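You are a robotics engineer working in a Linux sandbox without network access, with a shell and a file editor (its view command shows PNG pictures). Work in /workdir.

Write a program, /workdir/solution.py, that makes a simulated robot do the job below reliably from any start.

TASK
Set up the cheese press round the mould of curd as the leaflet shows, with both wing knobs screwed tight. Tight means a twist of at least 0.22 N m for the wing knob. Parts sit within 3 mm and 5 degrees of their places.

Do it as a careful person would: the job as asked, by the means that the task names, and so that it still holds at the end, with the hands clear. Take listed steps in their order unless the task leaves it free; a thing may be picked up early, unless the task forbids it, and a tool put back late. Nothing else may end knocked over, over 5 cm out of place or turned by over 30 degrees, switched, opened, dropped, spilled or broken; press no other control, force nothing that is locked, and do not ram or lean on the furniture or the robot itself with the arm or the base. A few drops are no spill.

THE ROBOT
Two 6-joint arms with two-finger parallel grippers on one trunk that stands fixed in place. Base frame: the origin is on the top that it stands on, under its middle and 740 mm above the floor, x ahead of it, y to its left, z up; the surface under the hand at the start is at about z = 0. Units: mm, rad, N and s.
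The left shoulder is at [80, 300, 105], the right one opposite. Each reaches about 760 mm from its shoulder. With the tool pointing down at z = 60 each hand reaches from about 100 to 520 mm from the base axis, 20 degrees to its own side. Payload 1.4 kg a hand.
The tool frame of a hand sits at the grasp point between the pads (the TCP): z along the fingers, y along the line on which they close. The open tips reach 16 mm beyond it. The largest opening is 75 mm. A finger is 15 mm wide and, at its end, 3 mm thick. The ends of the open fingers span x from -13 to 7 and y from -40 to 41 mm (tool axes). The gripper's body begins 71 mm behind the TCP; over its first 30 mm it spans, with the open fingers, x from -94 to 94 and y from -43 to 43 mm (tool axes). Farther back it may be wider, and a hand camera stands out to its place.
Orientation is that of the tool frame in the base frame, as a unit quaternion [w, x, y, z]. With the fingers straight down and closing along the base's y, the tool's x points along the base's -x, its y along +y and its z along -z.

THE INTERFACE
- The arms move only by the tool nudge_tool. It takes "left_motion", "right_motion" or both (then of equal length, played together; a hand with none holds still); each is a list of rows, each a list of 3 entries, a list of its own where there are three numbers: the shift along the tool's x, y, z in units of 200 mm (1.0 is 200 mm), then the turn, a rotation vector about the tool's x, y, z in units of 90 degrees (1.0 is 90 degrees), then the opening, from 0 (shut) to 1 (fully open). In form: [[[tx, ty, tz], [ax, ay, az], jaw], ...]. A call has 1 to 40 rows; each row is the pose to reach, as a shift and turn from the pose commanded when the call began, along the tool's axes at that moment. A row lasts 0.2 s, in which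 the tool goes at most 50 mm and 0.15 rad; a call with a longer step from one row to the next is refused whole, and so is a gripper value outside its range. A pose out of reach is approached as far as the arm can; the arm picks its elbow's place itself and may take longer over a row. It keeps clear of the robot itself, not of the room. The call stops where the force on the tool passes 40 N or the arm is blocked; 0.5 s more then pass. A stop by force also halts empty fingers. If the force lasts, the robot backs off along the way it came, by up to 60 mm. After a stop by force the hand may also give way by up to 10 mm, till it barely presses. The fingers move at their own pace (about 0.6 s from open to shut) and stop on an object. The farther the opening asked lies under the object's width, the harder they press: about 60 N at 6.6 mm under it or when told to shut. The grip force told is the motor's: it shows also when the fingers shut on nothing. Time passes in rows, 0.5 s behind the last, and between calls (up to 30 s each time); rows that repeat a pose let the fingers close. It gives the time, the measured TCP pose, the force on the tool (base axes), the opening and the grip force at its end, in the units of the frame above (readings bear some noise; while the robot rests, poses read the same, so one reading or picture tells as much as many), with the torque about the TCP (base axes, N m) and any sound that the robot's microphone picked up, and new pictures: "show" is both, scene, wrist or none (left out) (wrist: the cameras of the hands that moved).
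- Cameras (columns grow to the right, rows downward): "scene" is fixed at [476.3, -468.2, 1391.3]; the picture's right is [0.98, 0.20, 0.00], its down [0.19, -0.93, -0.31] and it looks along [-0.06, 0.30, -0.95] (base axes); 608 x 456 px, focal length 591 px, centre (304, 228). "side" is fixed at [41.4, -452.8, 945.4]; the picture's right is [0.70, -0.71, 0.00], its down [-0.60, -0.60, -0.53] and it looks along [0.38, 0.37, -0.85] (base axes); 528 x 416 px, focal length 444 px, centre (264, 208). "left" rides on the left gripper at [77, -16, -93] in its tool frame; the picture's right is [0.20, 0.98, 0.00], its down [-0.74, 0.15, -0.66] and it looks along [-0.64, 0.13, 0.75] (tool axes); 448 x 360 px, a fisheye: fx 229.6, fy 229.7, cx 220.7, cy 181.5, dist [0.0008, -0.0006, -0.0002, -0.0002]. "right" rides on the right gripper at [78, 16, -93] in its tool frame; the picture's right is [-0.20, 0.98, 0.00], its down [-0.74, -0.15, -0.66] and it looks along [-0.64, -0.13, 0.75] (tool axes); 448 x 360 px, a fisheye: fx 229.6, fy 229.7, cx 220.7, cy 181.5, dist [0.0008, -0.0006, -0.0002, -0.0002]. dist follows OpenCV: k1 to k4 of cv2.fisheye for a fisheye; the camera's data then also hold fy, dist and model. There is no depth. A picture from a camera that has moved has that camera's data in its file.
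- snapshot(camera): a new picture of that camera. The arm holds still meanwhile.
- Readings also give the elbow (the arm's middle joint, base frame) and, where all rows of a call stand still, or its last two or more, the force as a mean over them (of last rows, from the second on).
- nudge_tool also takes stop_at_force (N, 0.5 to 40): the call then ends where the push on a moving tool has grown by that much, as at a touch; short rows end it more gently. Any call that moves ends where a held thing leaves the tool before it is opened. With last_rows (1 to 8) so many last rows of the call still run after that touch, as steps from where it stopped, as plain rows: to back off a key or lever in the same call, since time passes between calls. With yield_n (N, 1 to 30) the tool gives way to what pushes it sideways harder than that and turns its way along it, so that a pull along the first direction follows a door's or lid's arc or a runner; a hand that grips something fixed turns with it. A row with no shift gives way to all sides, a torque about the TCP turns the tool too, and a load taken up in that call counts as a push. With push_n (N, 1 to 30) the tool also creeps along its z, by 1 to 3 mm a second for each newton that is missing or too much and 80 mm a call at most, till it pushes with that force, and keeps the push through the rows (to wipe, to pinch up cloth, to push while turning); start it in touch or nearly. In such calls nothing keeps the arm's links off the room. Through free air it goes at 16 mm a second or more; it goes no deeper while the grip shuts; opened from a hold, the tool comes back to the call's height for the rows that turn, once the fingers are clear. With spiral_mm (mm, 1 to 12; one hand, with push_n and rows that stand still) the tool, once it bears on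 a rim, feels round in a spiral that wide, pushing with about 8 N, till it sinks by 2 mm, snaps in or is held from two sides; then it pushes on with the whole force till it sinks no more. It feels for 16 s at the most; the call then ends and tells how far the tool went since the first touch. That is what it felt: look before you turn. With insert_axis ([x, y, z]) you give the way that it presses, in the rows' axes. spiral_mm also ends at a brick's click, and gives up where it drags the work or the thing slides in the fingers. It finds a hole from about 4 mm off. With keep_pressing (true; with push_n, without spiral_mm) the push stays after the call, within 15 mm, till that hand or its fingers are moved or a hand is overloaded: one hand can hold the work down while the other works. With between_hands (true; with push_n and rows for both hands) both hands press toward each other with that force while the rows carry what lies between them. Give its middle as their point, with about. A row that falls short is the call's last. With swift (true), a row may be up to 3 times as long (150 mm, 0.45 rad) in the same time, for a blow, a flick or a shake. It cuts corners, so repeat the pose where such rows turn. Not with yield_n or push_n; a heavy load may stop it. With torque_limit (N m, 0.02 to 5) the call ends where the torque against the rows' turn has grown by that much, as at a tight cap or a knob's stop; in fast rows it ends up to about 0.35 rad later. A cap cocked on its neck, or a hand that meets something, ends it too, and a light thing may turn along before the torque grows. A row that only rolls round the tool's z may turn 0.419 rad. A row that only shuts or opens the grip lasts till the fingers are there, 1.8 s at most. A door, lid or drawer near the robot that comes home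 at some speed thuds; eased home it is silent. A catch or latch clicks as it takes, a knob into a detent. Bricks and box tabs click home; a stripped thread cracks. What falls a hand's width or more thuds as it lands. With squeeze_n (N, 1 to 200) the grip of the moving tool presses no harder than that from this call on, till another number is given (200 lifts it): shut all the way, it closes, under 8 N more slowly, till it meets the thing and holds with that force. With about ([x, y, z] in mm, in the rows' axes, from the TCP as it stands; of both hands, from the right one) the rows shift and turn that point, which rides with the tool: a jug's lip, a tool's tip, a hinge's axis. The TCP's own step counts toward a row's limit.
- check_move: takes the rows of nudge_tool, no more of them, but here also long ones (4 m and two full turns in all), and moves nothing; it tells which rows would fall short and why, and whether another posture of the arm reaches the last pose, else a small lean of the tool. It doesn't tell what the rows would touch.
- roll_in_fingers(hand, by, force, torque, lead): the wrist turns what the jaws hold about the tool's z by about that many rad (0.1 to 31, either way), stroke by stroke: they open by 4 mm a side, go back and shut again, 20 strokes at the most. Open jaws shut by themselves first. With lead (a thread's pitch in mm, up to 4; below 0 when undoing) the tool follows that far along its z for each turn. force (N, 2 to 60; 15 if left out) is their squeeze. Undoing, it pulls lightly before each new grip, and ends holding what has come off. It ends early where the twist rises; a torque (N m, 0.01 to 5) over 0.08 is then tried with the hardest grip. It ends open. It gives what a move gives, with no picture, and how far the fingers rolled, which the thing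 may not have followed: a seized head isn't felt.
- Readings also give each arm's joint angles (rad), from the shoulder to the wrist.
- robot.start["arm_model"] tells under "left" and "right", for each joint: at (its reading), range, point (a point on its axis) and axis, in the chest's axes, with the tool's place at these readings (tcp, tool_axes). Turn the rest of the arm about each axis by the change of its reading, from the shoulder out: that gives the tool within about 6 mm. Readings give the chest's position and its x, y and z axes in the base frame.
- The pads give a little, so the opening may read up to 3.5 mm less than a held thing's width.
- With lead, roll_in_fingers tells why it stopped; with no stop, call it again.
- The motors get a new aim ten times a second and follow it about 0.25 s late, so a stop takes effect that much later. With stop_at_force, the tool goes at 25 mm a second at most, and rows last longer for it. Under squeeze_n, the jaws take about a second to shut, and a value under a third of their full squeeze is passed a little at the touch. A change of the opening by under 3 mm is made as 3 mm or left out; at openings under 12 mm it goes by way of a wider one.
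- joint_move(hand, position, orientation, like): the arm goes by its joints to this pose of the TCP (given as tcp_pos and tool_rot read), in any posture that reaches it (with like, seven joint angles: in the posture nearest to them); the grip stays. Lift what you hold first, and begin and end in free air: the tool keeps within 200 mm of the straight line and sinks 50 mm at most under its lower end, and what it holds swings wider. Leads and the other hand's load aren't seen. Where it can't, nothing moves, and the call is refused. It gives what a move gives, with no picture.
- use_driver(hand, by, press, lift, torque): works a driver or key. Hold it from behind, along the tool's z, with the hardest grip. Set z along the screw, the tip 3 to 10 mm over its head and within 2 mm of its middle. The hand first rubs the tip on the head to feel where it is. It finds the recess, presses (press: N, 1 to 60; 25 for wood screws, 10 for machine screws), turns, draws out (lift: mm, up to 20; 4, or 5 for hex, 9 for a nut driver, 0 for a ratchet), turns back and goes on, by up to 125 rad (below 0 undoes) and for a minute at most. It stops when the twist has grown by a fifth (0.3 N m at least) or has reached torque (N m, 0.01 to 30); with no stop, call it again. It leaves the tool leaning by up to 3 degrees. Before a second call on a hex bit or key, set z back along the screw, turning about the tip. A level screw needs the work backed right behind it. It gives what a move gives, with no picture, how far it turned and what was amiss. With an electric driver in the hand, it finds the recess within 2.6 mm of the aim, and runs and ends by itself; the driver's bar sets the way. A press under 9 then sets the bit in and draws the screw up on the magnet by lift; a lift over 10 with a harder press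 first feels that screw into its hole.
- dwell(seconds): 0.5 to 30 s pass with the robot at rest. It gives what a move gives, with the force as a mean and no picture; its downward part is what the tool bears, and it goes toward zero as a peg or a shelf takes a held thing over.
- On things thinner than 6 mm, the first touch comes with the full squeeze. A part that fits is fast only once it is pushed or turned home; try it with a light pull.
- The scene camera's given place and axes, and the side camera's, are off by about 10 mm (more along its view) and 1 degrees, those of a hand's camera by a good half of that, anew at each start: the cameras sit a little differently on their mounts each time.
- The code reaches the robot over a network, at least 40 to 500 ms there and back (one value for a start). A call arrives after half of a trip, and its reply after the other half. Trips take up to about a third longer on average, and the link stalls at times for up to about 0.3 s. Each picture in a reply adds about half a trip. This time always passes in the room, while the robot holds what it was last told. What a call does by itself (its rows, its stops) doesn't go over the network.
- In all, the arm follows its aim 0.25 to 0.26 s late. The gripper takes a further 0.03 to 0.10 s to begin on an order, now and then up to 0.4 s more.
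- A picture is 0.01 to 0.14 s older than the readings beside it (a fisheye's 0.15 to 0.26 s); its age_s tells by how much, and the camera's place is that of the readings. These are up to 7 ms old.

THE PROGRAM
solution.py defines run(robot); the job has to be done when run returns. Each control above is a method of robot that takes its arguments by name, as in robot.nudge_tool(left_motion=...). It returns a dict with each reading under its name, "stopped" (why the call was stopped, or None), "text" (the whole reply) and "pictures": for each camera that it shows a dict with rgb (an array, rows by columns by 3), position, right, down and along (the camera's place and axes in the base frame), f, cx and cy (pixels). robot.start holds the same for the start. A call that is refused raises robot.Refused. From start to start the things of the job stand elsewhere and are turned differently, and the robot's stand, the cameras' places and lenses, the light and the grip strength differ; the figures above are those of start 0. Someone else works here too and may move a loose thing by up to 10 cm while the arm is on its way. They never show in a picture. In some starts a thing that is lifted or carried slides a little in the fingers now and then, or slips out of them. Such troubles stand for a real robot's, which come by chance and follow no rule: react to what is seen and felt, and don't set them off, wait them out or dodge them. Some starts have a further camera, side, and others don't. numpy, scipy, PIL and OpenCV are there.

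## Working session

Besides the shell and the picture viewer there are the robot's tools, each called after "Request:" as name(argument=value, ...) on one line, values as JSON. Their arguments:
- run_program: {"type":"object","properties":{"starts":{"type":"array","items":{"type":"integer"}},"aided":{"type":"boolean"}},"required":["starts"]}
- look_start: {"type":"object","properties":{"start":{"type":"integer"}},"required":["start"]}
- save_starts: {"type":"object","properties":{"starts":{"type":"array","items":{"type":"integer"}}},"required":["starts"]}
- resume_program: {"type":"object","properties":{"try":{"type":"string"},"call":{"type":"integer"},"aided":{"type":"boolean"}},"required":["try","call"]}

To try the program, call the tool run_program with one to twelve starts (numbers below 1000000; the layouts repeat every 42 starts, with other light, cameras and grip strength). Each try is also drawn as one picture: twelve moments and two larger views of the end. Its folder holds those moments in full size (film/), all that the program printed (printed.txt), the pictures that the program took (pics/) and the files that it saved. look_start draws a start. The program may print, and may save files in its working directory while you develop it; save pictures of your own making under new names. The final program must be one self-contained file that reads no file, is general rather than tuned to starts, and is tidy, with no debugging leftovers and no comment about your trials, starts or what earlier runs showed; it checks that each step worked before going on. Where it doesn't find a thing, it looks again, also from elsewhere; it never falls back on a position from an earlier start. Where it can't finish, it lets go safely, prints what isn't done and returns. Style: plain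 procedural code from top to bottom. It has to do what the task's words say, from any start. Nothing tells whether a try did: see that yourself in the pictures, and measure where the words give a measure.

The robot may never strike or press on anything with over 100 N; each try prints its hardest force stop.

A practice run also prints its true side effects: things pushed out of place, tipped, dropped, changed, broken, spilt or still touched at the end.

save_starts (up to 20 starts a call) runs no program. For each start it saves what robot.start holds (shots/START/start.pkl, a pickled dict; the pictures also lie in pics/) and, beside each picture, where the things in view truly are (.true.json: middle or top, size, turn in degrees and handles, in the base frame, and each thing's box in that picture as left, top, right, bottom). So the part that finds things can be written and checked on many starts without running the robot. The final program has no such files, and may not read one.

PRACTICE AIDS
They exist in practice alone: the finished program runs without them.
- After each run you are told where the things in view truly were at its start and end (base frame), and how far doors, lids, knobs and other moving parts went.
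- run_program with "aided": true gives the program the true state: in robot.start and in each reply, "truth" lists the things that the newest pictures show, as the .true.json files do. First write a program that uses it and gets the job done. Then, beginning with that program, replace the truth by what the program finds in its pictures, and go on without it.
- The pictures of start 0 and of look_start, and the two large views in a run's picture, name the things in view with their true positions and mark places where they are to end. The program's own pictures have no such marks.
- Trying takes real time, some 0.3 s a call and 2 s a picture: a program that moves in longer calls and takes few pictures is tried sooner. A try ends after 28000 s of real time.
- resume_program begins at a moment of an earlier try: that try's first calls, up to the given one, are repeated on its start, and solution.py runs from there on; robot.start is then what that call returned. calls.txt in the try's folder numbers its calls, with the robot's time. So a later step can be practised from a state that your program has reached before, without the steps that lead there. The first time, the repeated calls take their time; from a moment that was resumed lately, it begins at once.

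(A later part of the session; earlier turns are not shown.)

```bash
cd /workdir && cat src/k_knobs.py
```

```text
# ---------------------------------------------------------------- turning a knob
# The hand can't point down a rod, so it grips the knob at a slant, by the wing tips and by the hub in turn, and swings round it.

PITCH = 1.25
KNOB_OPENING = 66
KNOB_SEAT = 213.0
TIGHT = 0.5


def see_wings(hand, name):
    """Looks which way a knob's wings stand."""
    loosen(name, 0, 0, 0, 6 * DEG)
    if look(hand, name, guesses=world(name) @ turns(36)[:18])[name] < SEEN:
        raise Setback(f"the {name} isn't seen on its rod")


def arc_pose(name, arc, yaw):
    return pose(rz(yaw), world(name)[:3, 3]) @ arc.grip


def knob_arcs(place, ignore, extra=(), coarse=1):
    """The ranges of heading through which a hand can swing round a knob at that place, for each slant of the hand."""
    arcs, step = [], 4 * DEG
    slants = list(itertools.product(range(45, 91, 5), (0, -10, 10)))[::coarse]
    grips = np.array([grasp((0, 0, 17), 9, tilt, 0, roll=roll).T for tilt, roll in slants])
    for hand in SIDE:
        yaws = heading(place - arm_foot(hand)) + step * np.arange(-17, 18)
        qs = joints_for(hand, np.array([pose(rz(yaw), place) for yaw in yaws]) @ grips[:, None])
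        good = (joint_room(qs) > 0.08) & (np.abs(qs[..., 4] - np.pi / 2) < 1.36)
        if good.any():
            good[good] = clearance(hand, qs[good], wary_balls(hand, KNOB_OPENING), ignore, extra, False, 5) > 2.5
        for grip, (tilt, roll), row in zip(grips, slants, good):
            ends = np.flatnonzero(np.diff(np.r_[0, row, 0])).reshape(-1, 2)
            arcs += [Record(hand=hand, grip=grip, low=yaws[i], high=yaws[j - 1], cost=(0.8 * abs(roll) + 0.1 * abs(tilt - 58)) * DEG)
                     for i, j in ends if j - i > 5]
    return arcs


def best_stroke(wings, arcs, last=None, careful=False):
    """The longest stroke for wings at this heading: its length, its arc and the heading at which it begins. The tips hold
    when they stand somewhat askew to the hand, and fingers that shut on the hub turn the wings in line. A careful stroke
    is shorter and begins in line with the wings."""
    best, stroke = -np.inf, (0.0, None, None)
    for arc, (offset, least, most, gain) in itertools.product(arcs, ((0, -8, 42, 0.5), (90, -22, 22, -0.8))):
        middle = (arc.low + arc.high) / 2 + 15 * DEG
        ideal = middle + wrap(wings + offset * DEG - middle, np.pi)
        yaw = np.clip(ideal, arc.low + 12 * DEG, arc.high)
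        change = 0 if last is None or last is arc else 22 * DEG if arc.hand == last.hand else 50 * DEG
        length = min(yaw - arc.low, (60 if careful else 100) * DEG)
        score = length - arc.cost - change + min(gain * (ideal - yaw), ideal - yaw) - careful * (3 if offset else 0.7) * abs(ideal - yaw)
        if least * DEG <= ideal - yaw <= most * DEG and score > best:
            best, stroke = score, (length, arc, yaw)
    return stroke


def swing(hand, place, start, angle, step, end=None, force=(0, 0, 0), **options):
    """Swings the tool from the pose `start` round the upright through a place, and returns how far it has turned."""
    end = start if end is None else about(place, -angle) @ end
    qs = joints_for(hand, np.array([about(place, t * angle) @ blend(start, end, t) for t in eased(max(abs(angle), 2.5 * step), step)]))
    if joint_room(qs).min() < -0.02:
        raise Setback(f"the {hand} arm can't reach that far")
    drive(hand, qs, np.array([give(hand, q, force, apply(inv(start), place)) for q in qs]), learn=False, **options)
    return turned_from(start, hand)


def turned_from(start, hand):
    return rotvec(world(hand)[:3, :3] @ start[:3, :3].T)[2]


def knob_turned(name, angle):
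    """Notes that a knob has been turned by that angle, and has moved along its thread."""
    frames[name].T = frames[name].T @ pose(rz(angle), (0, 0, PITCH * angle / (2 * np.pi)))
    loosen(name, 0.05, 0.12, 0, 5 * DEG)
    shaken("base", 0.8)


def room_to_swing(hand, name, place, angle):
    """How much of this swing round a place the hand can make from where it is."""
    angles = np.linspace(0, angle, 11)[1:]
    qs = joints_for(hand, np.array([about(place, a) @ world(hand) for a in angles]))
    good = joint_room(qs) > 0.02
    good[good] = clearance(hand, qs[good], wary_balls(hand, arms[hand].gap + 10), [name]) > 2
    return angle * good.cumprod().mean()


def withstands_pull(hand, point):
    arm, start = arms[hand], world(hand)
    qs = straight(hand, start, shift(0, 0, 6) @ start, 2)
    drive(hand, [arm.q], learn=False)
    drive(hand, qs, np.linspace(0, 1, len(qs))[:, None] * give(hand, arm.q, 2.5 * UP, point), learn=False)
    note("rose", round((world(hand) - start)[2, 3], 1), link.reply[hand + "_contact_force"])  #D
    return (world(hand) - start)[2, 3] < 10


def catch_thread(hand, name, tool, holes, seat):
    """Sets the held knob on its rod, wobbles it, as the thread takes only when it stands true, and turns it with a light
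    push. Tells whether it then withstands a light pull."""
    for radii, wobble in (((1.8,), 2.2 * DEG), ((2.5, 4.5), 4 * DEG)):
        feel_in(hand, name, tool, holes, seat, radii)
        place = apply(world(hand), holes[0])
        upright = shift(*-apply(tool(0), holes[0])) @ tool(0)
        path = np.array([pose(rot([lean.real, lean.imag, 0]), place - UP) @ upright for lean in circling(wobble)])
        drive(hand, joints_for(hand, path), give(hand, arms[hand].q, -2 * UP, holes[0]), learn=False)
        swing(hand, place, world(hand), min(room_to_swing(hand, name, place, -40 * DEG), -8 * DEG), 4 * DEG, force=-2 * UP)
        if withstands_pull(hand, holes[0]):
            return True
    return False


def start_thread(hand, name, seat):
    lower_into(hand, name, seat, catch_thread)
    let_go(hand, 62, "base")
    take_as_seated(name, seat, 0.5)
    shaken("base", 1.5)
    see_wings(hand, name)
    note("placed", name, (inv(world("base")) @ world(name))[:3, 3])  #D


def swing_to(name, arc, yaw):
    """Swings the open fingers round the knob to a heading on an arc."""
    now, end = world(arc.hand), arc_pose(name, arc, yaw)
    swing(arc.hand, world(name)[:3, 3], now, rotvec(end[:3, :3] @ now[:3, :3].T)[2], 8 * DEG, end)


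def beside_knob(name, arc):
    return stand_off(arc.hand, arc_pose(name, arc, (arc.low + arc.high) / 2), [(28, 14), (22, 8), (10, 22), (28, 0), (0, 24), (12, 4)])


def leave_knob(name, arc):
    swing_to(name, arc, (arc.low + arc.high) / 2)
    glide(arc.hand, beside_knob(name, arc), 14)


def reach_knob(name, arc, yaw, last):
    """Brings the open fingers round the knob, at this heading."""
    if last is not arc:
        if last:
            leave_knob(name, last)
        park(OTHER[arc.hand])
        travel(arc.hand, beside_knob(name, arc), KNOB_OPENING)
        see_wings(arc.hand, name)
        glide(arc.hand, arc_pose(name, arc, (arc.low + arc.high) / 2), 8)
    swing_to(name, arc, yaw)


def grip_knob(name, arc, yaw):
    """Shuts the fingers on the knob, and tells whether they have it by its tips or by its hub."""
    hand, arm = arc.hand, arms[arc.hand]
    settle(hand, arc_pose(name, arc, yaw), 1.2, tries=2)
    set_jaws(hand, 0)
    note("grip", hand, round(arm.gap, 1), "len", round((yaw - arc.low) / DEG), "tilt", round(np.degrees(np.arccos(-arc.grip[2, 2]))), "roll", round(arc.grip[2, 1] / DEG), "askew", round(wrap(heading(world(name)[:3, 0]) - yaw, np.pi / 2) / DEG), "gap", round(world(name)[2, 3] - world(name.replace("knob", "washer"))[2, 3] - HEIGHT["washer"], 1), knob_truth())  #D
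    if arm.gap < 24:
        knob_turned(name, wrap(yaw - heading(world(name)[:3, 0]), np.pi))
    return 42 < arm.gap < 52 or 3 < arm.gap < 24


def twist_on(hand, place):
    """The torque with which what the hand grips withstands a clockwise turn round the upright through a place."""
    lever = (world(hand)[:3, 3] - place) / 1000
    return link.reply[hand + "_torque"][2] + np.cross(lever, link.reply[hand + "_contact_force"])[2]


def homeward(name):
    """A light force toward where a knob's rod stood at first, which keeps the base from creeping off stroke by stroke."""
    off = (apply(link.base_home, frames[name].T[:3, 3]) - world(name)[:3, 3]) * [1, 1, 0]
    return unit(off) * np.clip(0.5 * (norm(off) - 3), 0, 4)


def stroke(name, arc, angle, careful):
    """Swings the gripped knob clockwise: a small step first, or small steps all the way, feeling the twist after each.
    Returns the angle turned and the twist, which counts as half of tight where the twist has stopped a long swing."""
    hand, start, place, twist = arc.hand, world(arc.hand), world(name)[:3, 3], 0.0
    try:
        for turn in np.arange(3 * DEG, angle if careful else 4 * DEG, 3 * DEG):
            drive(hand, [joints_for(hand, about(place, -turn) @ start)] * 2, learn=False)
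            twist = twist_on(hand, place)
            if twist > 0.25: note("   step", round(turn / DEG), round(-turned_from(start, hand) / DEG, 1), round(twist, 2))  #D
            if twist > TIGHT:
                break
        if not careful and twist < TIGHT:
            now = turned_from(start, hand)
            swing(hand, place, about(place, now) @ start, -angle - now, 6 * DEG, force=homeward(name), torque_limit=0.3)
            twist = twist_on(hand, place)
    except Setback as why:
        note("stop", why)  #D
        twist = 0.6 * TIGHT * ("torque" in str(why))
        arc.cost += 3 * DEG
    turned = -turned_from(start, hand)
    note("turned", round(turned / DEG), round(twist, 2), "home", homeward(name)[:2].round(1), link.reply[hand + "_torque"], link.reply[hand + "_contact_force"])  #D
    knob_turned(name, -turned)
    return turned, twist


def ease_off(hand):
    """Takes the strain off the arm and opens its fingers."""
    try:
        drive(hand, [arms[hand].q] * 3, jaws=[0] + [KNOB_OPENING / 75] * 2, learn=False)
    except Setback:
        set_jaws(hand, KNOB_OPENING)


def washer_gap(name):
    return world(name)[2, 3] - world(name.replace("knob", "washer"))[2, 3] - HEIGHT["washer"]


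def screw_down(name, till_tight):
    """Turns a knob down its rod till it touches its washer, or on till it is tight."""
    if link.base_home is None:
        link.base_home = world("base")
    arcs, last, total, twist = knob_arcs(world(name)[:3, 3], [name]), None, 0.0, 0.0
    for _ in range(160):
        if twist > TIGHT or (not till_tight and (washer_gap(name) < 0.6 or total > 6.2 * 2 * np.pi)):
            break
        wings, careful = heading(world(name)[:3, 0]), washer_gap(name) < 0.6 or twist > 0.55 * TIGHT
        length, arc, yaw = best_stroke(wings, arcs, last, careful)
        if arc is None:
            raise Setback(f"no hand gets at the wings of the {name}")
        reach_knob(name, arc, yaw, last)
        last = arc
        see_wings(arc.hand, name)
        if abs(wrap(heading(world(name)[:3, 0]) - wings, np.pi)) > 14 * DEG:
            continue
        if grip_knob(name, arc, yaw):
            turned, twist = stroke(name, arc, length, careful)
            total += turned
        ease_off(arc.hand)
    note("total", round(total / DEG))  #D
    if last:
        leave_knob(name, last)
    if twist < TIGHT if till_tight else washer_gap(name) > 2:
        raise Setback(f"the {name} doesn't come tight")


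# ---------------------------------------------------------------- drawing the base within reach
# Where a knob would stand too far off to be turned, the base is drawn nearer and turned a little, by its rods.

ROD_GRASPS = np.array([grasp((0, 0, z), 9, tilt, 8).T for z in (75, 95, 115) for tilt in (68, 74, 82, 90)])


def shortest_stroke(base):
    """The shortest stroke that a knob would get, whichever way its wings stood, with the base at that pose."""
    lengths = []
    for x in (-ROD_X, ROD_X):
        press = [("base", base), ("metal_bar", base @ shift(0, 0, 198)), ("wooden_bar", base @ shift(0, 0, 141))]
        press += [("knob", base @ shift(-x, 0, KNOB_SEAT + 3) @ turn) for turn in turns(4)[:2]]
        arcs = knob_arcs(apply(base, np.array([x, 0, KNOB_SEAT + 3])), set(things()) - {"leaflet"}, press, 2)
        lengths += [best_stroke(wings, arcs)[0] for wings in np.arange(0, 90, 5) * DEG]
    return min(lengths)


def dragged(base, rod, place):
    """The pose of the base after one rod has been dragged to a place and the other has trailed after it."""
    along = unit(place - rod_feet(base)[1 - rod]) * (2 * rod - 1)
    return pose(rz(heading(along)), place - along * ROD_X * (2 * rod - 1))


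def room_round(bases):
    """The least distance of the base's plate, at these poses, from the things on the top."""
    rim = MODELS["base"].edges[::4, :3]
    rim = np.vstack([apply(base, rim[rim[:, 2] < 32]) for base in bases])
    return min(solid_distance(solid, apply(inv(world(name)), rim)).min() for name in set(things()) - {"base"} for solid in MODELS[frames[name].kind].solids)


def handier_base():
    """A pose near to the base's own from which both knobs can be turned, or None if it stands well as it is."""
    base = world("base")
    best, goal, near = shortest_stroke(base) / DEG + 6, None, norm(rod_feet(base)).argmin()
    if best > 28:
        return None
    for way, bearing, turn in [(0, 0, -18), (0, 0, 22), *itertools.product((24, 37), range(110, 251, 28), (-18, -9, 0, 11, 22))]:
        T = shift(*rz(bearing * DEG)[:, 0] * way) @ base @ pose(rz(turn * DEG))
        between = dragged(base, near, rod_feet(T)[near])
        room = room_round([blend(base, between, 0.5), between, T]) - min(0, room_round([base]) - 12)
        bonus = 0.4 * min(room - 25, 0) + 0.1 * (way - 37) * (bearing > 0) - 0.05 * abs(turn)
        if room > 6 and 40 + bonus > best:
            best, goal = max((best, goal), (min(shortest_stroke(T) / DEG, 40) + bonus, T), key=lambda item: item[0])
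    return goal


def drag_rod(rod, place):
    """Grips a rod low down and drags it to a place."""
    foot, end = rod_feet(world("base"))[rod], dragged(world("base"), rod, place)
    tools = (shift(*foot) @ turns(36)[:, None] @ ROD_GRASPS).reshape(-1, 1, 4, 4) @ [shift(0, 0, -back) for back in (0, 25, 55)]
    widths = np.full(len(tools), 14.0)
    costs = np.array([strain(hand, tools, widths, 0) + strain(hand, shift(*place - foot) @ tools, widths, 0, ["base"], [("base", end)])
                      + tools[:, 0, 2, 3] / 40 for hand in SIDE])
    if not np.isfinite(costs.min()):
        raise Setback("no hand gets at the rod")
    side, choice = divmod(costs.argmin(), len(tools))
    hand, grip = list(SIDE)[side], inv(world("base")) @ tools[choice, 0]
    note("drag", hand, round(costs.min(), 1), place - foot, "z", round(grip[2, 3]), "tilt", round(np.degrees(np.arccos(-grip[2, 2]))))  #D
    park(OTHER[hand])
    travel(hand, world("base") @ grip @ shift(0, 0, -55), 45)
    for back in (22, 0):
        sight(hand, "base")
        glide(hand, world("base") @ grip @ shift(0, 0, -back), 10, jaws=32 / 75)
    settle(hand, world("base") @ grip, 1.5, tries=2)
    set_jaws(hand, 0)
    start, foot = world(hand), rod_feet(world("base"))[rod]
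    goal, way = shift(*place - foot) @ start, unit(place - foot)
    note("  gap", arms[hand].gap)  #D
    for pull in (3.0, 4.5, 6.0, 7.5, 9.0) if 3 < arms[hand].gap < 10 else ():
        qs = straight(hand, world(hand), goal, 5)
        drive(hand, qs, np.array([give(hand, q, min(pull, 1.5 * k + pull - 1.5) * way, np.zeros(3)) for k, q in enumerate(qs)]), learn=False)
        note("  pull", pull, (world(hand) - goal)[:3, 3], link.reply[hand + "_contact_force"])  #D
        if (goal - world(hand))[:3, 3] @ way < 3:
            break
    foot = (apply(world(hand) @ inv(start), foot + UP * grip[2, 3])) * [1, 1, 0]
    rest_at("base", dragged(world("base"), rod, foot), 4)
    let_go(hand, 45)
    look(hand, "base", guesses=np.array([about(foot, a) for a in np.array([0, -4, 4, -8, 8, -12, 12, -17, 17]) * DEG]) @ world("base"))
    sight(hand, "base")
    dev_truth("base")  #D


def draw_base_near(goal):
    note("goal", goal[:3, 3], round(heading(goal[:3, 0]) / DEG)); dev_truth("base")  #D
    near = norm(rod_feet(goal)).argmin()
    for rod in (near, 1 - near, near):
        if norm(rod_feet(goal) - rod_feet(world("base")))[rod] > 7:
            drag_rod(rod, rod_feet(goal)[rod])
```

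```bash
cd /workdir && cat src/f_motion.py
```

```text
# ---------------------------------------------------------------- moving the arms
# The joints are soft and have friction, so each command leads its aim by the friction in the way that the joint is to
# go, by the give under the load and the wanted push, and by a learnt remainder.

STIFFNESS = np.array([80.0, 80, 80, 10, 10, 10]) * 1000
FRICTION = np.array([0.41, 0.34, 0.41, 0.92, 0.67, 0.78]) * DEG
link = Record(robot=None, reply=None, view=None, cameras=[], base_goal=None, base_home=None, leaflet_fit=0.0)


class Setback(Exception):
    """A step did not work and may be tried again."""


def read_joints(reply, hand):
    w, x, y, z = reply[hand + "_tool_rot"]
    return ik(hand, pose(Rotation.from_quat([x, y, z, w]).as_matrix(), reply[hand + "_tcp_pos"]))


def take_readings(reply):
    link.reply = reply
    for hand in SIDE:
        hand_moved(hand, read_joints(reply, hand))
        set_gap(hand, reply[hand + "_finger_gap"])


def give(hand, q, force, point, torque=(0, 0, 0)):
    """How far the joints' commands must lead for this force and torque (room's axes, N and N mm) at a point of the tool."""
    R = true_pose(hand, q)[:3, :3]
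    force = R.T @ force
    return arm_jacobian(hand, q + arms[hand].errors[:6]).T @ np.r_[force, np.cross(point, force) + R.T @ torque] / STIFFNESS


def friction_lead(hand, q, lean):
    """The lead that overcomes the joints' friction, which grows with the arm's own weight on them, and their sag."""
    _, elbow, knuckle, _, T = arm_points(hand, q + 1e-4 * np.eye(7, 6))
    lift = 2.1 * elbow[:, 2] + 4.0 * knuckle[:, 2] + 93 * T[:, 2, 2]
    drag = (lift[:6] - lift[6]) / 1e-4 / STIFFNESS
    return lean * (FRICTION + np.abs(drag)) + 0.24 * drag


def load_give(hand, q):
    arm = arms[hand]
    if arm.held is None:
        return 0.0
    return give(hand, q, arm.weight * UP, apply(frames[arm.held].T, MODELS[frames[arm.held].kind].middle))


def send(hand, commands, jaws, **options):
    """Plays joint commands as rows; ends with a setback if the robot stops them."""
    arm, rows, last = arms[hand], [], arms[hand].command
    for command, jaw in zip(commands, np.broadcast_to(jaws, len(commands))):
        command = np.clip(command, JOINT_LOW + [0, 0, FOREARM_BEND + 0.1, 0, 0, 0] + 0.01, JOINT_HIGH - 0.01)
        step = inv(fk(hand, last)) @ fk(hand, command)
        n = int(max(norm(step[:3, 3]) / 45, norm(rotvec(step[:3, :3])) / 0.135)) + 1
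        rows += [(last + (command - last) * (k + 1) / n, float(jaw)) for k in range(n)]
        last = command
    for first in range(0, len(rows), 40):
        part, back = rows[first:first + 40], inv(fk(hand, arm.command))
        steps = [back @ fk(hand, command) for command, _ in part]
        motion = [[(step[:3, 3] / 200).tolist(), (rotvec(step[:3, :3]) / (np.pi / 2)).tolist(), jaw] for step, (_, jaw) in zip(steps, part)]
        was = arm.q, arm.command  #D
        try:
            take_readings(link.robot.nudge_tool(**{hand + "_motion": motion}, **options))
        except link.robot.Refused as why:
            raise Setback(f"the robot refuses a move: {why}") from why
        dev_move(hand, was, part)  #D
        arm.command, arm.jaw = part[-1]
        if link.reply["stopped"]:
            arm.command = arm.q
            raise Setback(link.reply["stopped"])
        if "short" in link.reply["text"]:
            note("SHORT", link.reply["text"][:600])  #D
            arm.command = arm.q
            raise Setback(f"the {hand} arm fell short")


def drive(hand, qs, leads=0.0, jaws=None, learn=True, **options):
    """Takes the joints through these readings, one a row; `leads` are further leads of the commands, for a push."""
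    arm, commands, lean = arms[hand], [], np.zeros(6)
    if np.isnan(qs).any():
        raise Setback(f"the {hand} arm can't reach that far")
    for before, q in zip([arm.q, *qs], qs):
        lean = np.clip(lean + (q - before) / (0.2 * DEG), -1, 1)
        commands.append(q + arm.bias + friction_lead(hand, q, lean) + load_give(hand, q))
    send(hand, np.array(commands) + leads, arm.jaw if jaws is None else jaws, **options)
    if learn and np.abs(qs[-1] - arm.q).max() < 3 * DEG:
        arm.bias = np.clip(arm.bias + 0.45 * (qs[-1] - arm.q) * (np.abs(lean) > 0.9), -1.5 * DEG, 1.5 * DEG)


def eased(length, step):
    """Fractions of a way, one a row, that start and end gently."""
    places, at = [], 0.0
    while at < length - 0.05 * step or not places:
        at += min(step, 0.45 * step + 0.8 * at, 0.2 * step + 0.45 * (length - at))
        places.append(min(at / max(length, 1e-6), 1))
    return np.array(places[:-1] + [1.0])


def way_length(A, B):
    return max(norm(A[:3, 3] - B[:3, 3]), 280 * norm(rotvec(A[:3, :3].T @ B[:3, :3])))


def straight(hand, A, B, step):
    qs = joints_for(hand, np.array([blend(A, B, t) for t in eased(way_length(A, B), step)]))
    if joint_room(qs).min() < -0.02:
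        raise Setback(f"the {hand} arm can't reach that far")
    return qs


def glide(hand, T, step=12.0, **options):
    """Moves the tool in a straight line, `step` mm a row."""
    drive(hand, straight(hand, world(hand), T, step), **options)


def settle(hand, T, within, points=np.zeros((1, 3)), tries=3):
    """Corrects the tool till these points of it are as near to their places as asked, and returns how near they are."""
    for attempt in range(tries + 1):
        off = norm((apply(world(hand), points) - apply(T, points)) * [1, 1, 0.4]).max()
        if off < within or attempt == tries:
            return off
        q = straight(hand, T, T, 1)[-1]
        drive(hand, [(arms[hand].q + q) / 2, q])


def stand_off(hand, T, ways):
    """The first pose that the arm can reach of those so far back from T and so far up."""
    poses = np.array([shift(0, 0, up) @ T @ shift(0, 0, -back) for back, up in ways])
    return poses[np.minimum(joint_room(joints_for(hand, poses)), 0.04).argmax()]


def set_jaws(hand, opening, **options):
    send(hand, [arms[hand].command] * 2, opening / 75, **options)


# ---------------------------------------------------------------- paths through free air
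# Paths run in stances: the tool's bearing, distance and height from the arm's foot, and how far it has turned, apart from
# the bearing, since the path began.

STANCE_SCALE = np.array([400, 1, 1, 200, 200, 170])
RANDOM = np.random.default_rng(1)


def bearing_of(hand, T):
    return heading(T[:3, 3] - arm_foot(hand))


def stance_of(hand, T):
    p, now = T[:3, 3] - arm_foot(hand), world(hand)
    turn = rz(-heading(p)) @ T[:3, :3] @ now[:3, :3].T @ rz(bearing_of(hand, now))
    return np.array([heading(p), np.hypot(p[0], p[1]), p[2], *rotvec(turn)])


def path_ends(hand, goal):
    """The stances here and at the goal, with the turn between them taken the way round that the last joint can go."""
    short = np.array([stance_of(hand, world(hand)), stance_of(hand, goal)])
    long = short.copy()
    long[1, 3:] -= 2 * np.pi * unit(short[1, 3:])
    rolls = [joints_for(hand, stance_poses(hand, np.linspace(*ends, 30)))[:, 5] for ends in (short, long)]
    return long if np.abs(np.diff(rolls[0])).sum() > np.abs(np.diff(rolls[1])).sum() + 1 else short


def stance_poses(hand, stances):
    (bearing, distance, height), now = stances.T[:3], world(hand)
    turn = Rotation.from_rotvec(bearing[:, None] * UP) * Rotation.from_rotvec(stances[:, 3:])
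    T = np.tile(np.eye(4), (len(bearing), 1, 1))
    T[:, :3, :3] = turn.as_matrix() @ rz(-bearing_of(hand, now)) @ now[:3, :3]
    T[:, :3, 3] = arm_foot(hand) + np.column_stack([distance * np.cos(bearing), distance * np.sin(bearing), height])
    return T


def plan_path(hand, goal, balls, margin, rounds):
    """Grows two trees of stances, from here and from the goal, till they meet. Returns a path that keeps a margin from
    everything, as rows of stance and clearance, or None."""
    ends = path_ends(hand, goal) * STANCE_SCALE
    end_room = clearance(hand, joints_for(hand, stance_poses(hand, ends / STANCE_SCALE)), balls)
    floor, widening = min(ends[:, 2].min() - 5, 130), 0.12 + np.maximum(-end_room, 0) / 30
    sway = np.array([120, 110, 130, *((10, 25) if arms[hand].held in ("mould", "dish") else (40, 90)), 110])

    def free(points):
        qs = joints_for(hand, stance_poses(hand, points / STANCE_SCALE))
        away = norm(points[:, None] - ends)
        good = (joint_room(qs) > np.minimum(0.05, 0.001 * away.min(1) - 0.03)) & (points[:, 2] > floor)
        if good.any():
            good[good] = clearance(hand, qs[good], balls, limit=margin + 1) > np.minimum(margin, (end_room - 2 + widening * away[good]).min(1))
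        return good

    def between(a, b):
        return a + (b - a) * np.linspace(0, 1, int(norm(b - a) / 12) + 2)[:, None]

    def shortened(path):
        for _ in range(40):
            i, j = np.sort(RANDOM.choice(len(path), 2, replace=False))
            leg = between(path[i], path[j])
            if norm(path[j] - path[i]) < 0.97 * norm(np.diff(path[i:j + 1], axis=0)).sum() and free(leg).all():
                path = np.vstack([path[:i], leg, path[j + 1:]])
        qs = joints_for(hand, stance_poses(hand, path / STANCE_SCALE))
        return np.column_stack([path / STANCE_SCALE, clearance(hand, qs, balls)])

    trees, tried = [[ends[:1]], [ends[1:]]], set()
    for _ in range(rounds * (end_room[1] > -9)):
        tips = [np.array([branch[-1] for branch in tree]) for tree in trees]
        gaps = norm(tips[0][:, None] - tips[1])
        pairs = [divmod(k, len(tips[1])) for k in np.argsort(gaps.ravel())[:len(tried) + 4].tolist()]
        for i, j in [pair for pair in pairs if pair not in tried][:4]:
            tried.add((i, j))
            bridge = between(tips[0][i], tips[1][j])
            if free(bridge).all():
                return shortened(np.vstack([trees[0][i][:-1], bridge, trees[1][j][-2::-1]]))
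        for tree, nodes, others in zip(trees, tips, tips[::-1]):
            aims = np.vstack([nodes[RANDOM.integers(len(nodes), size=16)], others[RANDOM.integers(len(others), size=8)]])
            aims += RANDOM.normal(size=aims.shape) * sway + [0, 0, 40, 0, 0, 0]
            aims[:, 3:5] = np.clip(aims[:, 3:5], ends[:, 3:5].min(0) - 2 * sway[3:5], ends[:, 3:5].max(0) + 2 * sway[3:5])
            roots = norm(aims[:, None] - nodes).argmin(1)
            shoots = nodes[roots, None] + unit(aims - nodes[roots])[:, None] * (12 * np.arange(1, 9)[:, None])
            lengths = free(shoots.reshape(-1, 6)).reshape(len(aims), -1).cumprod(1).sum(1)
            tree += [np.vstack([tree[root], shoot[:n]]) for root, shoot, n in zip(roots, shoots, lengths) if n]
    return None


def check_arrival(hand, q):
    """An arm that ends well off its aim is held up by something or, if it feels nothing, has a command other than was
    thought, as after a row that fell short."""
    arm, q = arms[hand], np.clip(q, JOINT_LOW + 0.03, JOINT_HIGH - 0.03)
    if (np.abs(q - arm.q) < 1.5 * DEG + FRICTION).all():
        return
    note("OFF AIM", (q - arm.q) / DEG, link.reply[hand + "_contact_force"], link.reply[hand + "_torque"])  #D
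    if norm(link.reply[hand + "_contact_force"]) > 7 + arm.weight * bool(arm.held):
        drive(hand, [arm.q], learn=False)
        raise Setback(f"the {hand} arm is held up")
    arm.command = arm.command - (q - arm.q)
    drive(hand, [(arm.q + q) / 2, q], learn=False)


def travel(hand, goal, opening=None):
    """Takes the tool to a pose round whatever is in the way, the slower the nearer it passes."""
    arm = arms[hand]
    balls = carried_balls(hand) if opening is None else np.vstack([carried_balls(hand), hand_balls(hand, opening)[:2 * len(FINGER_BALLS)]])
    for margin, rounds in ((24, 40), (14, 40), (9, 120), (5, 250)):
        path = plan_path(hand, goal, balls, margin, rounds)
        if path is not None:
            break
    else:
        raise Setback(f"the {hand} arm finds no free way")
    poses = stance_poses(hand, path[:, :6])
    qs = joints_for(hand, poses)
    steps = np.maximum([way_length(A, B) for A, B in zip(poses, poses[1:])], 260 * np.abs(np.diff(qs, axis=0)).max(1))
    speed = np.clip(1.1 * minimum_filter1d(path[1:, 6], 5), 12, 28 if arm.held else 38)
    rows = np.r_[0, np.cumsum(steps / speed + 1e-6)]
    at = eased(rows[-1], 1.0) * rows[-1]
    qs = np.column_stack([np.interp(np.r_[at, at[-1]], rows, q) for q in qs.T])
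    arm.bias = arm.bias * np.exp(-norm(qs[-1] - arm.q))
    drive(hand, qs, jaws=None if opening is None else opening / 75, learn=False)
    check_arrival(hand, qs[-1])
```

```bash
cd /workdir && cat src/j_steps.py
```

```text
# ---------------------------------------------------------------- taking a part

def level_off(name, eye):
    """Takes a part that is seen to lie nearly flat on the top or on its stand to lie exactly so."""
    T, kind = world(name), kind_of(name)
    if angle_between(T[:3, 2], UP) < 2.5 * DEG:
        T[:3, :3] = turn_onto(T[:3, 2], UP) @ T[:3, :3]
    elif kind.endswith("bar") or kind == "washer":
        return
    misses = np.array(LEVELS.get(kind, (0,))) - apply(T, MODELS[kind].corners)[:, 2].min()
    miss, ray = misses[np.abs(misses).argmin()], middle_of(name) - eye
    if abs(miss) < 3.5 or misses.min() > 0:
        rest_at(name, shift(*ray * miss / min(ray[2], -0.5 * norm(ray))) @ T, 1.5)
        may_lean(name)


def grip_part(name, plan):
    """Brings the open fingers round a part, guided by the hand's camera, and shuts them on it."""
    hand, grip, arm = plan.hand, plan.grasp, arms[plan.hand]
    if not np.isfinite(plan.cost):
        raise Setback(f"there is no way to take the {name}")
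    park(OTHER[hand])
    kind, parent = kind_of(name), frames[name].parent
    rest_at(name, world(name) @ plan.symmetry, 3, parent, 2.5 if kind in LEVELS else 0.3, (2 if parent else 0.2) * DEG)
    may_lean(name)
    expected = world(name)

    def tool(back):
        return unrolled(kind, world(name)) @ grip.T @ shift(0, 0, -back)

    standoffs = np.array([shift(0, 0, up) @ tool(back) for back, up in ((85, 25), (80, 0), (60, 0))])
    qs = joints_for(hand, standoffs)
    good = joint_room(qs) > 0.05
    good[good] = clearance(hand, qs[good], hand_balls(hand, 75)) > 15
    travel(hand, standoffs[np.r_[good[:-1], True].argmax()], max(opening_for(grip.width), 50))
    sight(hand, name)
    if way_length(expected, world(name)) > 40:
        raise Setback(f"the {name} has moved")
    level_off(name, world(hand + " camera")[:3, 3])
    glide(hand, tool(28), 20, jaws=opening_for(grip.width) / 75)
    sight(hand, name)
    glide(hand, tool(12), 8)
    settle(hand, tool(12), 1.5, tries=2)
    glide(hand, tool(0), 6)
    settle(hand, tool(0), 1.0, tries=2)
    if grip.press:
        glide(hand, shift(0, 0, -grip.press) @ tool(0), 1.5, learn=False)
    set_jaws(hand, 0)
    if arm.gap > grip.width + 3:
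        set_jaws(hand, opening_for(grip.width))
        glide(hand, shift(0, 0, 2.5) @ world(hand), 2)
        set_jaws(hand, 0)
    note("closed", name, round(arm.gap, 1), (inv(grip.T) @ inv(world(name)) @ world(hand))[:3, 3])  #D
    if abs(arm.gap - grip.width + 1) > 4:
        let_go(hand, opening_for(grip.width))
        shaken(name, 6)
        raise Setback(f"the fingers didn't close on the {name}")
    grasped = inv(world(name)) @ world(hand)
    across, play = grip.T[:3, 1], 4 * DEG * (kind == "knob" or 0.1 < abs(grip.T[2, 1]) < 0.9)
    if not play:
        grasped[:3, :3] = turn_onto(grasped[:3, 1], across) @ grasped[:3, :3]
    grasped[:3, 3] -= across * (across @ (grasped[:3, 3] - grip.T[:3, 3]))
    put(name, world(hand) @ inv(grasped), (0.8, 0.8, play, play), hand, kind)
    slid(name, 1.5)
    arm.held, arm.weight, arm.held_gap, arm.width = name, WEIGHT[kind], arm.gap, grip.width


def holds(hand):
    arm = arms[hand]
    return arm.gap > max(0.95 * arm.held_gap - 2.5, 0.5)


def check_hold(hand):
    if not holds(hand):
        raise Setback(f"the {arms[hand].held} has slipped out")


def lift(hand, height):
    glide(hand, shift(0, 0, height) @ world(hand), 8)
    check_hold(hand)


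def let_go(hand, opening, parent=None):
    """Opens the fingers and draws them back."""
    arm, name = arms[hand], arms[hand].held
    if name:
        rest_at(name, world(name), 1.5, parent, 1.5, 1 * DEG)
        arm.held = None
        drive(hand, [arm.q], learn=False)
    set_jaws(hand, opening)
    glide(hand, stand_off(hand, world(hand), [(45, 0), (32, 0), (28, 10), (15, 20), (0, 22), (12, 0)]), 14)


# ---------------------------------------------------------------- putting a part in its seat

STACK = ["dish", "mould", "follower", "block"]
PLAY_OF_MOULD = dict(follower=1.0, block=2.5)


def seat_pose(seat, way, height=None):
    """The part's pose over its seat, upright and turned the given way, with its foot at that height."""
    guide = world(seat.guide)
    place = apply(guide, np.array([seat.x, 0, seat.guide_z]))
    return pose(rz(heading(guide[:3, 0])), (*place[:2], seat.height() if height is None else height)) @ way


def make_seat(kind, guide, guide_z, support, support_z, x=0.0, drops=(0,)):
    """A seat: the part goes in at the height `guide_z` of its guide and comes to rest at `support_z` on its support."""
    ways, costs = turns(2 if kind in ("dish", "wooden_bar", "metal_bar") else 24), 0.0
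    if kind == "dish":
        outward = -(world(guide) @ ways)[:, 0, 1]
        costs = np.where(outward > 0.5, np.inf, 0)
    leans = dict(washer=(0, 6, 12, 17), spring=(0, 3)).get(kind, (0,))
    return Record(guide=guide, guide_z=guide_z, x=x, drops=drops,
                  ways=np.array([way @ pose(ry(-lean * DEG)) for lean in leans for way in ways]),
                  way_costs=np.concatenate([costs + np.full(len(ways), 0.12 * lean) for lean in leans]),
                  entry=lambda: world(guide)[2, 3] + guide_z, height=lambda: world(support)[2, 3] + support_z)


def second_eye(hand, mouths, poses):
    """Brings the other hand's camera to see the mouths of a seat from the side. Returns the cameras to go by."""
    targets = [mouth + [x, y, 6] for mouth in mouths for x, y in ((-16, 0), (16, 0), (0, -16), (0, 16))]
    across = mouths.mean(0) - world(hand + " camera")[:3, 3]
    return [OTHER[hand], hand] if go_and_see(OTHER[hand], targets, 200, 0.5, across, poses) else [hand]


def plumb(name, tool, height, rock=0.0):
    """The tool's pose that has the held part upright, or rocked a little, at that height and right under where it is."""
    ideal, now = tool(height) @ frames[name].T, world(name)
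    turn = rz(rotvec(now[:3, :3] @ ideal[:3, :3].T)[2])
    return pose(turn @ ideal[:3, :3] @ ry(rock), (*now[:2, 3], height)) @ inv(frames[name].T)


def off_guide(name, seat):
    """How far sideways a part's holes are from the guides that should run through them."""
    holes = holes_of(frames[name].kind)
    return norm((apply(world(name), holes)[:, None] - apply(seat_pose(seat, np.eye(4)), holes))[..., :2]).min(1).max()


def runs_free(hand, name, seat, tool, lowest, cameras):
    """Whether a part that seems to have entered slides on, and is then seen on its guide rather than beside it."""
    aim = min(max(seat.entry() - 22, lowest), world(name)[2, 3])
    glide(hand, plumb(name, tool, aim), 4, learn=False)
    slid(name, 2.0)
    for camera in cameras:
        look(camera, name, seat.guide)
    ends = apply(world(name), holes_of(frames[name].kind))[:, 2]
    note("runs free", ends - seat.entry(), round(aim - seat.entry()), round(off_guide(name, seat), 1))  #D
    return ends.max() < max(aim + 5, seat.entry() - 14) and off_guide(name, seat) < (5 if name.endswith("bar") else 7.5)


def lower_into(hand, name, seat, enter):
    """Brings the held part over its seat, lines it up by sight, and lowers it into the mouth. Returns the tool's pose for
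    each height of the part, the height over the seat at which the part is to be let go, and the cameras that watch it."""
    arm, kind, cameras = arms[hand], frames[name].kind, [hand]

    def tool(height):
        return seat_pose(seat, seat.ways[way], height) @ inv(frames[name].T)

    def holes():
        return apply(frames[name].T, holes_of(kind))

    see_held(hand, 1.0)
    for _ in range(3):
        held_as = frames[name].T
        cost, way, drop = (v[0] for v in place_costs(hand, name, seat, inv(held_as)[None], [arm.width], 2))
        note("place", name, "cost", round(cost, 2), "drop", drop)  #D
        if not np.isfinite(cost):
            raise Setback(f"the {name} can't be put in as it is held")
        travel(hand, tool(seat.entry() + 20))
        check_hold(hand)
        see_held(hand, 2.0)
        if way_length(held_as, frames[name].T) < 30:
            break
    for attempt in range(4):
        if attempt == (kind in STACK):
            cameras = second_eye(hand, apply(tool(seat.entry()), holes()), [tool(seat.entry()), tool(seat.height() + drop)])
        glide(hand, tool(seat.entry() + 10), 8)
        for _ in range(4):
            if kind.endswith("bar"):
                see_from_above(name)
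            seen = [look(camera, name, seat.guide).get(seat.guide, SEEN) for camera in cameras]
            if max(seen) < 0.6 * SEEN:
                raise Setback("the press isn't where it was")
            off = settle(hand, tool(seat.entry() + 6), 2.5, holes(), tries=0)
            settle(hand, tool(seat.entry() + 6), 0.6, holes())
            note("lined up", len(cameras), round(off, 1), (apply(world(hand), holes()) - apply(tool(seat.entry()), holes())).round(1).tolist())  #D
            dev_rel(name)  #D
            if off < 2.5:
                break
        check_hold(hand)
        if enter(hand, name, tool, holes(), seat):
            if kind in (*STACK, "knob") or runs_free(hand, name, seat, tool, seat.height() + drop + 2, cameras):
                return tool, drop, cameras
        glide(hand, tool(seat.entry() + 12), 6)
        check_hold(hand)
        shaken("base", 1.5)
        lose_posture(hand)
        see_held(hand, 2.0)
    raise Setback(f"the {name} doesn't go in")


def circling(radius):
    """A path, in complex numbers, that spirals out from zero, goes round and comes back."""
    steps = np.arange(20)
    return radius * np.minimum(1, np.minimum(steps + 1, 19 - steps) / 4) * np.exp(1j * steps * np.pi / 4)


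def feel_in(hand, name, tool, holes, seat, radii=(2.0, 3.5, 5.0, 6.5, 8.0)):
    """Lowers the part on to the mouth of its seat and, if it stays there, rubs it round till it sinks in."""
    arm, entry = arms[hand], seat.entry()
    depth = np.clip(entry - seat.height(), 6, 8)

    def sunk():
        note("sunk", (apply(world(hand), holes) - apply(tool(entry), holes)).round(1).tolist(), link.reply[hand + "_contact_force"])  #D
        return (apply(tool(entry), holes) - apply(world(hand), holes))[:, 2]

    glide(hand, tool(entry + 2), 3)
    settle(hand, tool(entry + 2), 0.6, holes, tries=2)
    glide(hand, tool(entry - depth), 2.5, learn=False)
    depths = first = sunk()
    for radius in (*radii, None):
        if depths.min() > 0.55 * depth or (depths - first).min() > 4.5:
            return True
        sway, press = circling(radius or 0), give(hand, arm.q, -1.5 * UP, holes[depths.argmin()])
        if np.ptp(depths) > 4.5:
            pivot = apply(world(hand), holes[depths.argmax()])
            level = shift(*(pivot - apply(tool(entry - 3), holes[depths.argmax()]))[:2], 0) @ tool(entry - 3)
            path = [about(pivot, 0.6 * off.imag / ROD_X) @ level for off in sway]
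        else:
            path = [shift(off.real, off.imag, 0) @ tool(entry - 3) for off in sway]
        if radius:
            drive(hand, joints_for(hand, np.array(path)), press, learn=False)
            depths = sunk()
    return False


def slide_down(hand, name, tool, goal):
    """Lowers a part along its guide, giving way sideways. Where it sticks, it is eased up and rocked on down."""
    stuck = 0
    while world(name)[2, 3] > goal + 4:
        height = world(name)[2, 3]
        aim = max(goal, height - 14)
        glide(hand, plumb(name, tool, aim), 5, learn=False)
        note("down", round(world(name)[2, 3] - aim, 1), "lean", round(angle_between(world(name)[:3, 2], (tool(0) @ frames[name].T)[:3, 2]) / DEG, 1), link.reply[hand + "_contact_force"])  #D
        if world(name)[2, 3] > max(aim + 0.55 * (height - aim), goal + 4):
            stuck += 1
            if stuck > 4:
                return False
            see_held(hand, 1.5)
            height = world(name)[2, 3] + 3
            glide(hand, plumb(name, tool, height), 3, learn=False)
            rocking = [plumb(name, tool, max(goal, height - 1.3 * k), 2 * DEG * np.sin(k * np.pi / 2)) for k in range(1, 13)]
            drive(hand, joints_for(hand, np.array(rocking)), learn=False)
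    return True


def off_middle(name):
    """How far, and which way, a part of the stack stands off the press's middle."""
    return world("base")[:2, :2] @ apply(inv(world("base")) @ world(name), HEIGHT[name] / 2 * UP)[:2]


def stack_under(name):
    return STACK[:STACK.index(name)] if name in STACK else []


def true_up(hand, name, seat, tool, height, cameras):
    """Where its seat leaves a part some play, brings it by sight to the press's middle, upright and rightly turned. If the
    mould under it stands off the middle, the part first goes beyond by that play, to draw the mould along."""
    marks = np.array(dict(dish=[(-60, 0, 0), (60, 0, 0)], pin=[(0, 0, 0), (0, 0, 76)]).get(name, [(0, 0, 0)]), float)
    for attempt in range(5):
        slid(name, 0.7)
        for part in stack_under(name):
            shaken(part, 0.8)
        for camera in cameras:
            look(camera, name, seat.guide)
            if name == "dish":
                aim_spout(link.view, 12)
        inward = (apply(world("base"), height * UP) - seat_pose(seat, np.eye(4))[:3, 3])[:2] * (name in STACK)
        if name in PLAY_OF_MOULD and attempt < 3 and norm(off_middle("mould")) > 1.7:
            inward -= unit(off_middle("mould")) * PLAY_OF_MOULD[name]
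        goal = shift(*inward, 0) @ tool(height)
        note("true up", (apply(world(name), marks) - apply(goal @ frames[name].T, marks)).round(1).tolist(), [off_middle(part).round(1).tolist() for part in stack_under(name)])  #D
        if settle(hand, goal, 0.9, apply(frames[name].T, marks), tries=0) < 0.9:
            break
        settle(hand, goal, 0.5, apply(frames[name].T, marks))


def see_seated(cameras, name, seat):
    """Looks how a part has come to rest: in its seat, caught on the way down, or with one end beside its rod. Returns
    how well it is seen."""
    bar, seen = name.endswith("bar"), []
    for camera in cameras[::-1]:
        ideal = seat_pose(seat, np.eye(4))
        yaw = heading((inv(ideal) @ world(name))[:3, 0])
        ideal = ideal @ pose(rz(yaw - bar * wrap(yaw, np.pi)))
        caught = [ideal @ pose(ry(lean * DEG), up * UP) for up in np.arange(0, seat.entry() - seat.height() + 5, 4) for lean in (0, -3, 3, -6, 6)[:1 + 4 * bar]]
        beside = [about(foot, angle * DEG) @ ideal for foot in rod_feet(world("base")) for angle in (-6, 6) if bar]
        seen.append(look(camera, name, guesses=np.array([world(name), *caught, *beside]))[name])
    note("placed", name, "seen", np.array(seen), (inv(world("base")) @ world(name))[:3, 3], "high", round(world(name)[2, 3] - seat.height(), 1), "lean", round(angle_between(world(name)[:3, 2], UP) / DEG, 1))  #D
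    return max(seen)


def take_as_seated(name, seat, mm=1.5):
    yaw = heading((world(name) @ inv(seat_pose(seat, np.eye(4))))[:3, 0])
    rest_at(name, seat_pose(seat, pose(rz(yaw))), mm, "base", 1.5, (3 if name == "pin" else 1) * DEG)


def set_home(hand, name, seat, tool, drop, cameras):
    """Slides the held part from the mouth of its seat on down, lets it go, and tells whether it is then seen there."""
    arm, drop = arms[hand], min(drop, max(world(name)[2, 3] - seat.height(), seat.drops[0]))
    if slide_down(hand, name, tool, seat.height() + drop + 2):
        if seat.guide_z < ROD_TOP:
            true_up(hand, name, seat, tool, seat.height() + drop + 2, cameras)
        arm.weight *= 0.5
        glide(hand, plumb(name, tool, seat.height() + drop - 2 * (drop == 0)), 2, learn=False)
    note("seated", (world(hand) - tool(seat.height()))[:3, 3], link.reply[hand + "_contact_force"])  #D
    let_go(hand, opening_for(arm.width) - 6, "base")
    take_as_seated(name, seat)
    for part in ["base", *stack_under(name)]:
        shaken(part, 0.9)
    return see_seated(cameras, name, seat) > 1.3 * SEEN


def on_guide(name, seat):
    """Whether a part is in the mouth of its seat, or lower down in it."""
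    if frames[name].kind is None:
        return False
    over = world(name)[2, 3] - seat.height()
    return off_guide(name, seat) < 7 and -12 < over < max(seat.entry() - seat.height() - 2, 3.5) and world(name)[2, 2] > 0.96


def misfit(name, seat):
    """How far a part is from its place, as a share of what is good enough to leave. The block answers for the whole stack."""
    T, ideal = world(name), seat_pose(seat, np.eye(4))
    if seat.guide_z < ROD_TOP:
        offs = [(apply(T, HEIGHT[kind_of(name)] / 2 * UP) - ideal[:3, 3])[:2]] + [off_middle(part) for part in STACK[1:] if name == "block"]
        sideways = norm(offs).max() / 2.3
    else:
        sideways = off_guide(name, seat) / 4.5
    turn = abs(wrap(heading(T[:3, 0]) - heading(ideal[:3, 0]), np.pi)) * (name == "dish")
    note("misfit", round(sideways, 2), round(T[2, 3] - ideal[2, 3], 1), round(angle_between(T[:3, 2], UP) / DEG, 1), round(turn / DEG, 1))  #D
    return max(sideways, (T[2, 3] - ideal[2, 3]) / 2.8, angle_between(T[:3, 2], UP) / (3.2 * DEG), turn / (2.6 * DEG))


def see_from_side(name, seat, least=SEEN):
    """Looks at a part in the press once more, square to the last line of sight. A washer may lie anywhere along the bar."""
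    hand = go_to_see([middle_of(name) + HEIGHT[kind_of(name)] / 2 * UP], 170, 0.6, middle_of(name) - world(link.view.camera)[:3, 3])
    shaken(name, 0.5)
    seen = see_seated([hand] if hand else link.cameras, name, seat)
    if seen < 0.45 and kind_of(name) == "washer" and hand:
        strays = [shift(x - seat.x, y, 0) for x in range(-80, 81, 5) for y in range(-10, 11, 5) if x * np.sign(seat.x) > -70]
        seen = look(hand, name, guesses=np.array([world(name), *(seat_pose(seat, np.eye(4)) @ strays)]))[name]
    if seen < least:
        forget(name)
        raise Setback(f"the {name} isn't seen in its seat")


def adjust(name, seat):
    """Grips a part that sits badly, eases it up and sets it home again."""
    plan = plan_grasp(name)
    hand = plan.hand
    grip_part(name, plan)
    lift(hand, 3)
    turn = heading(world(name)[:3, 0]) - heading(world(seat.guide)[:3, 0])
    way = pose(rz(turn if kind_of(name) in ROUND else turn - wrap(turn, np.pi)))

    def tool(height):
        return seat_pose(seat, way, height) @ inv(frames[name].T)

    drop = min(seat.drops, key=lambda drop: strain(hand, tool(seat.height() + drop)[None, None], np.array([plan.grasp.width]), -6, [name], bold=1)[0] + 0.05 * drop)
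    cameras = second_eye(hand, seat_pose(seat, way, seat.entry())[None, :3, 3], [world(hand)]) if name == "pin" else [hand]
    return set_home(hand, name, seat, tool, drop, cameras)


def make_sure(name, seat, seen):
    """Checks that a part sits well, looking again where in doubt, and corrects it if it doesn't."""
    for attempt in range(6):
        if name == "dish":
            see_spout()
        elif not seen or misfit(name, seat) > (0.6 if name == "pin" else 1):
            see_from_side(name, seat)
        if misfit(name, seat) < (1 + 0.08 * attempt if attempt < 5 else 1.8):
            return rest_at(name, pose(rz(heading(world(name)[:3, 0])), (*world(name)[:2, 3], seat.height())), 0.6, "base")
        if attempt == 5 or not on_guide(name, seat):
            break
        seen = adjust(name, seat)
    raise Setback(f"the {name} doesn't sit well")


# ---------------------------------------------------------------- fetching a part, and setting it aside

def set_down(hand, name, where, drop=0, tip=0):
    """Sets the held part down at a pose, or lets it fall there from a little higher, with the hand tipped forward."""
    def tool(up):
        return shift(0, 0, drop + up) @ where @ inv(frames[name].T) @ pose(ry(tip))

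    park(OTHER[hand])
    see_held(hand, 0.5)
    travel(hand, tool(30))
    check_hold(hand)
    see_held(hand, 1.5)
    glide(hand, tool(6), 8)
    settle(hand, tool(5), 1.5, tries=1)
    glide(hand, tool(-1), 3, learn=False)
    let_go(hand, opening_for(arms[hand].width))
    rest_at(name, where, 4)


def put_aside(hand):
    """Sets the held part down at the handiest free spot."""
    name = arms[hand].held
    ways = [(0, 0), (4, 0), (8, 0), (8, 15), (11, 30), (14, 45), (14, 0), (22, 0)]
    for (drop, tip), batch in itertools.product(ways, stopovers(name)):
        places = np.concatenate([where @ SYMMETRY[kind_of(name)] for where in batch])
        at = shift(0, 0, drop) @ places @ inv(frames[name].T) @ pose(ry(tip * DEG))
        costs = strain(hand, np.stack([at, at @ shift(0, 0, -22), shift(0, 0, 30) @ at], 1), np.full(len(at), arms[hand].width), 0, [name], bold=1)
        if costs.min() < 12 and not (tip and kind_of(name) not in ("washer", "spring", "knob", "pin")):
            return set_down(hand, name, places[costs.argmin()], drop, tip * DEG)
    raise Setback(f"there is no room to set the {name} down")


def shove(name, plan):
    """Pushes a part out into the open with the shut fingers, and finds it again."""
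    hand, expected = plan.hand, middle_of(name)
    park(OTHER[hand])
    set_jaws(hand, 0)
    travel(hand, shift(0, 0, 40) @ plan.tool)
    sight(hand, name)
    start = shift(*(middle_of(name) - expected)[:2], 0) @ plan.tool
    for up in (18, 0):
        glide(hand, shift(0, 0, up) @ start, 6)
        settle(hand, shift(0, 0, up) @ start, 1.5, tries=2)
    glide(hand, shift(*60 * plan.way) @ start, 6, learn=False)
    glide(hand, shift(*55 * plan.way + 40 * UP) @ start, 8)
    rest_at(name, shift(*48 * plan.way) @ world(name), 10)
    travel(hand, PARKED[hand])
    set_jaws(hand, 75)
    forget(name)
    find([name])
    if name not in things():
        raise Setback(f"the {name} isn't found")


def fetch(name, seat):
    """Takes a part with a grasp that suits its seat, if need be after setting it down elsewhere; returns the hand."""
    if name == "dish":
        see_spout()
    for attempt in range(6):
        if not frames[name].parent:
            level_off(name, middle_of(name) + UP)
        plan = plan_transfer(name, seat)
        push = plan_shove(name) if plan.pick_cost > (6 if attempt == 0 else 15) else None
        if push and push.cost < 1.5 * plan.pick_cost:
            note("shove", name, push.hand, round(push.cost, 1), round(plan.pick_cost, 1), push.way, push.tool[:3, 2:].T)  #D
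            shove(name, push)
            continue
        note("plan", name, plan.hand, "cost", round(plan.cost, 2), "tilt", round(np.degrees(np.arccos(-plan.grasp.T[2, 2]))), plan.grasp.T[:3, 3], None if plan.spot is None else plan.spot[:3, 2:].T)  #D
        grip_part(name, plan)
        lift(plan.hand, lift_for(kind_of(name), world(name)))
        if plan.spot is None:
            return plan.hand
        set_down(plan.hand, name, plan.spot)
    raise Setback(f"no grasp of the {name} suits its seat")
```

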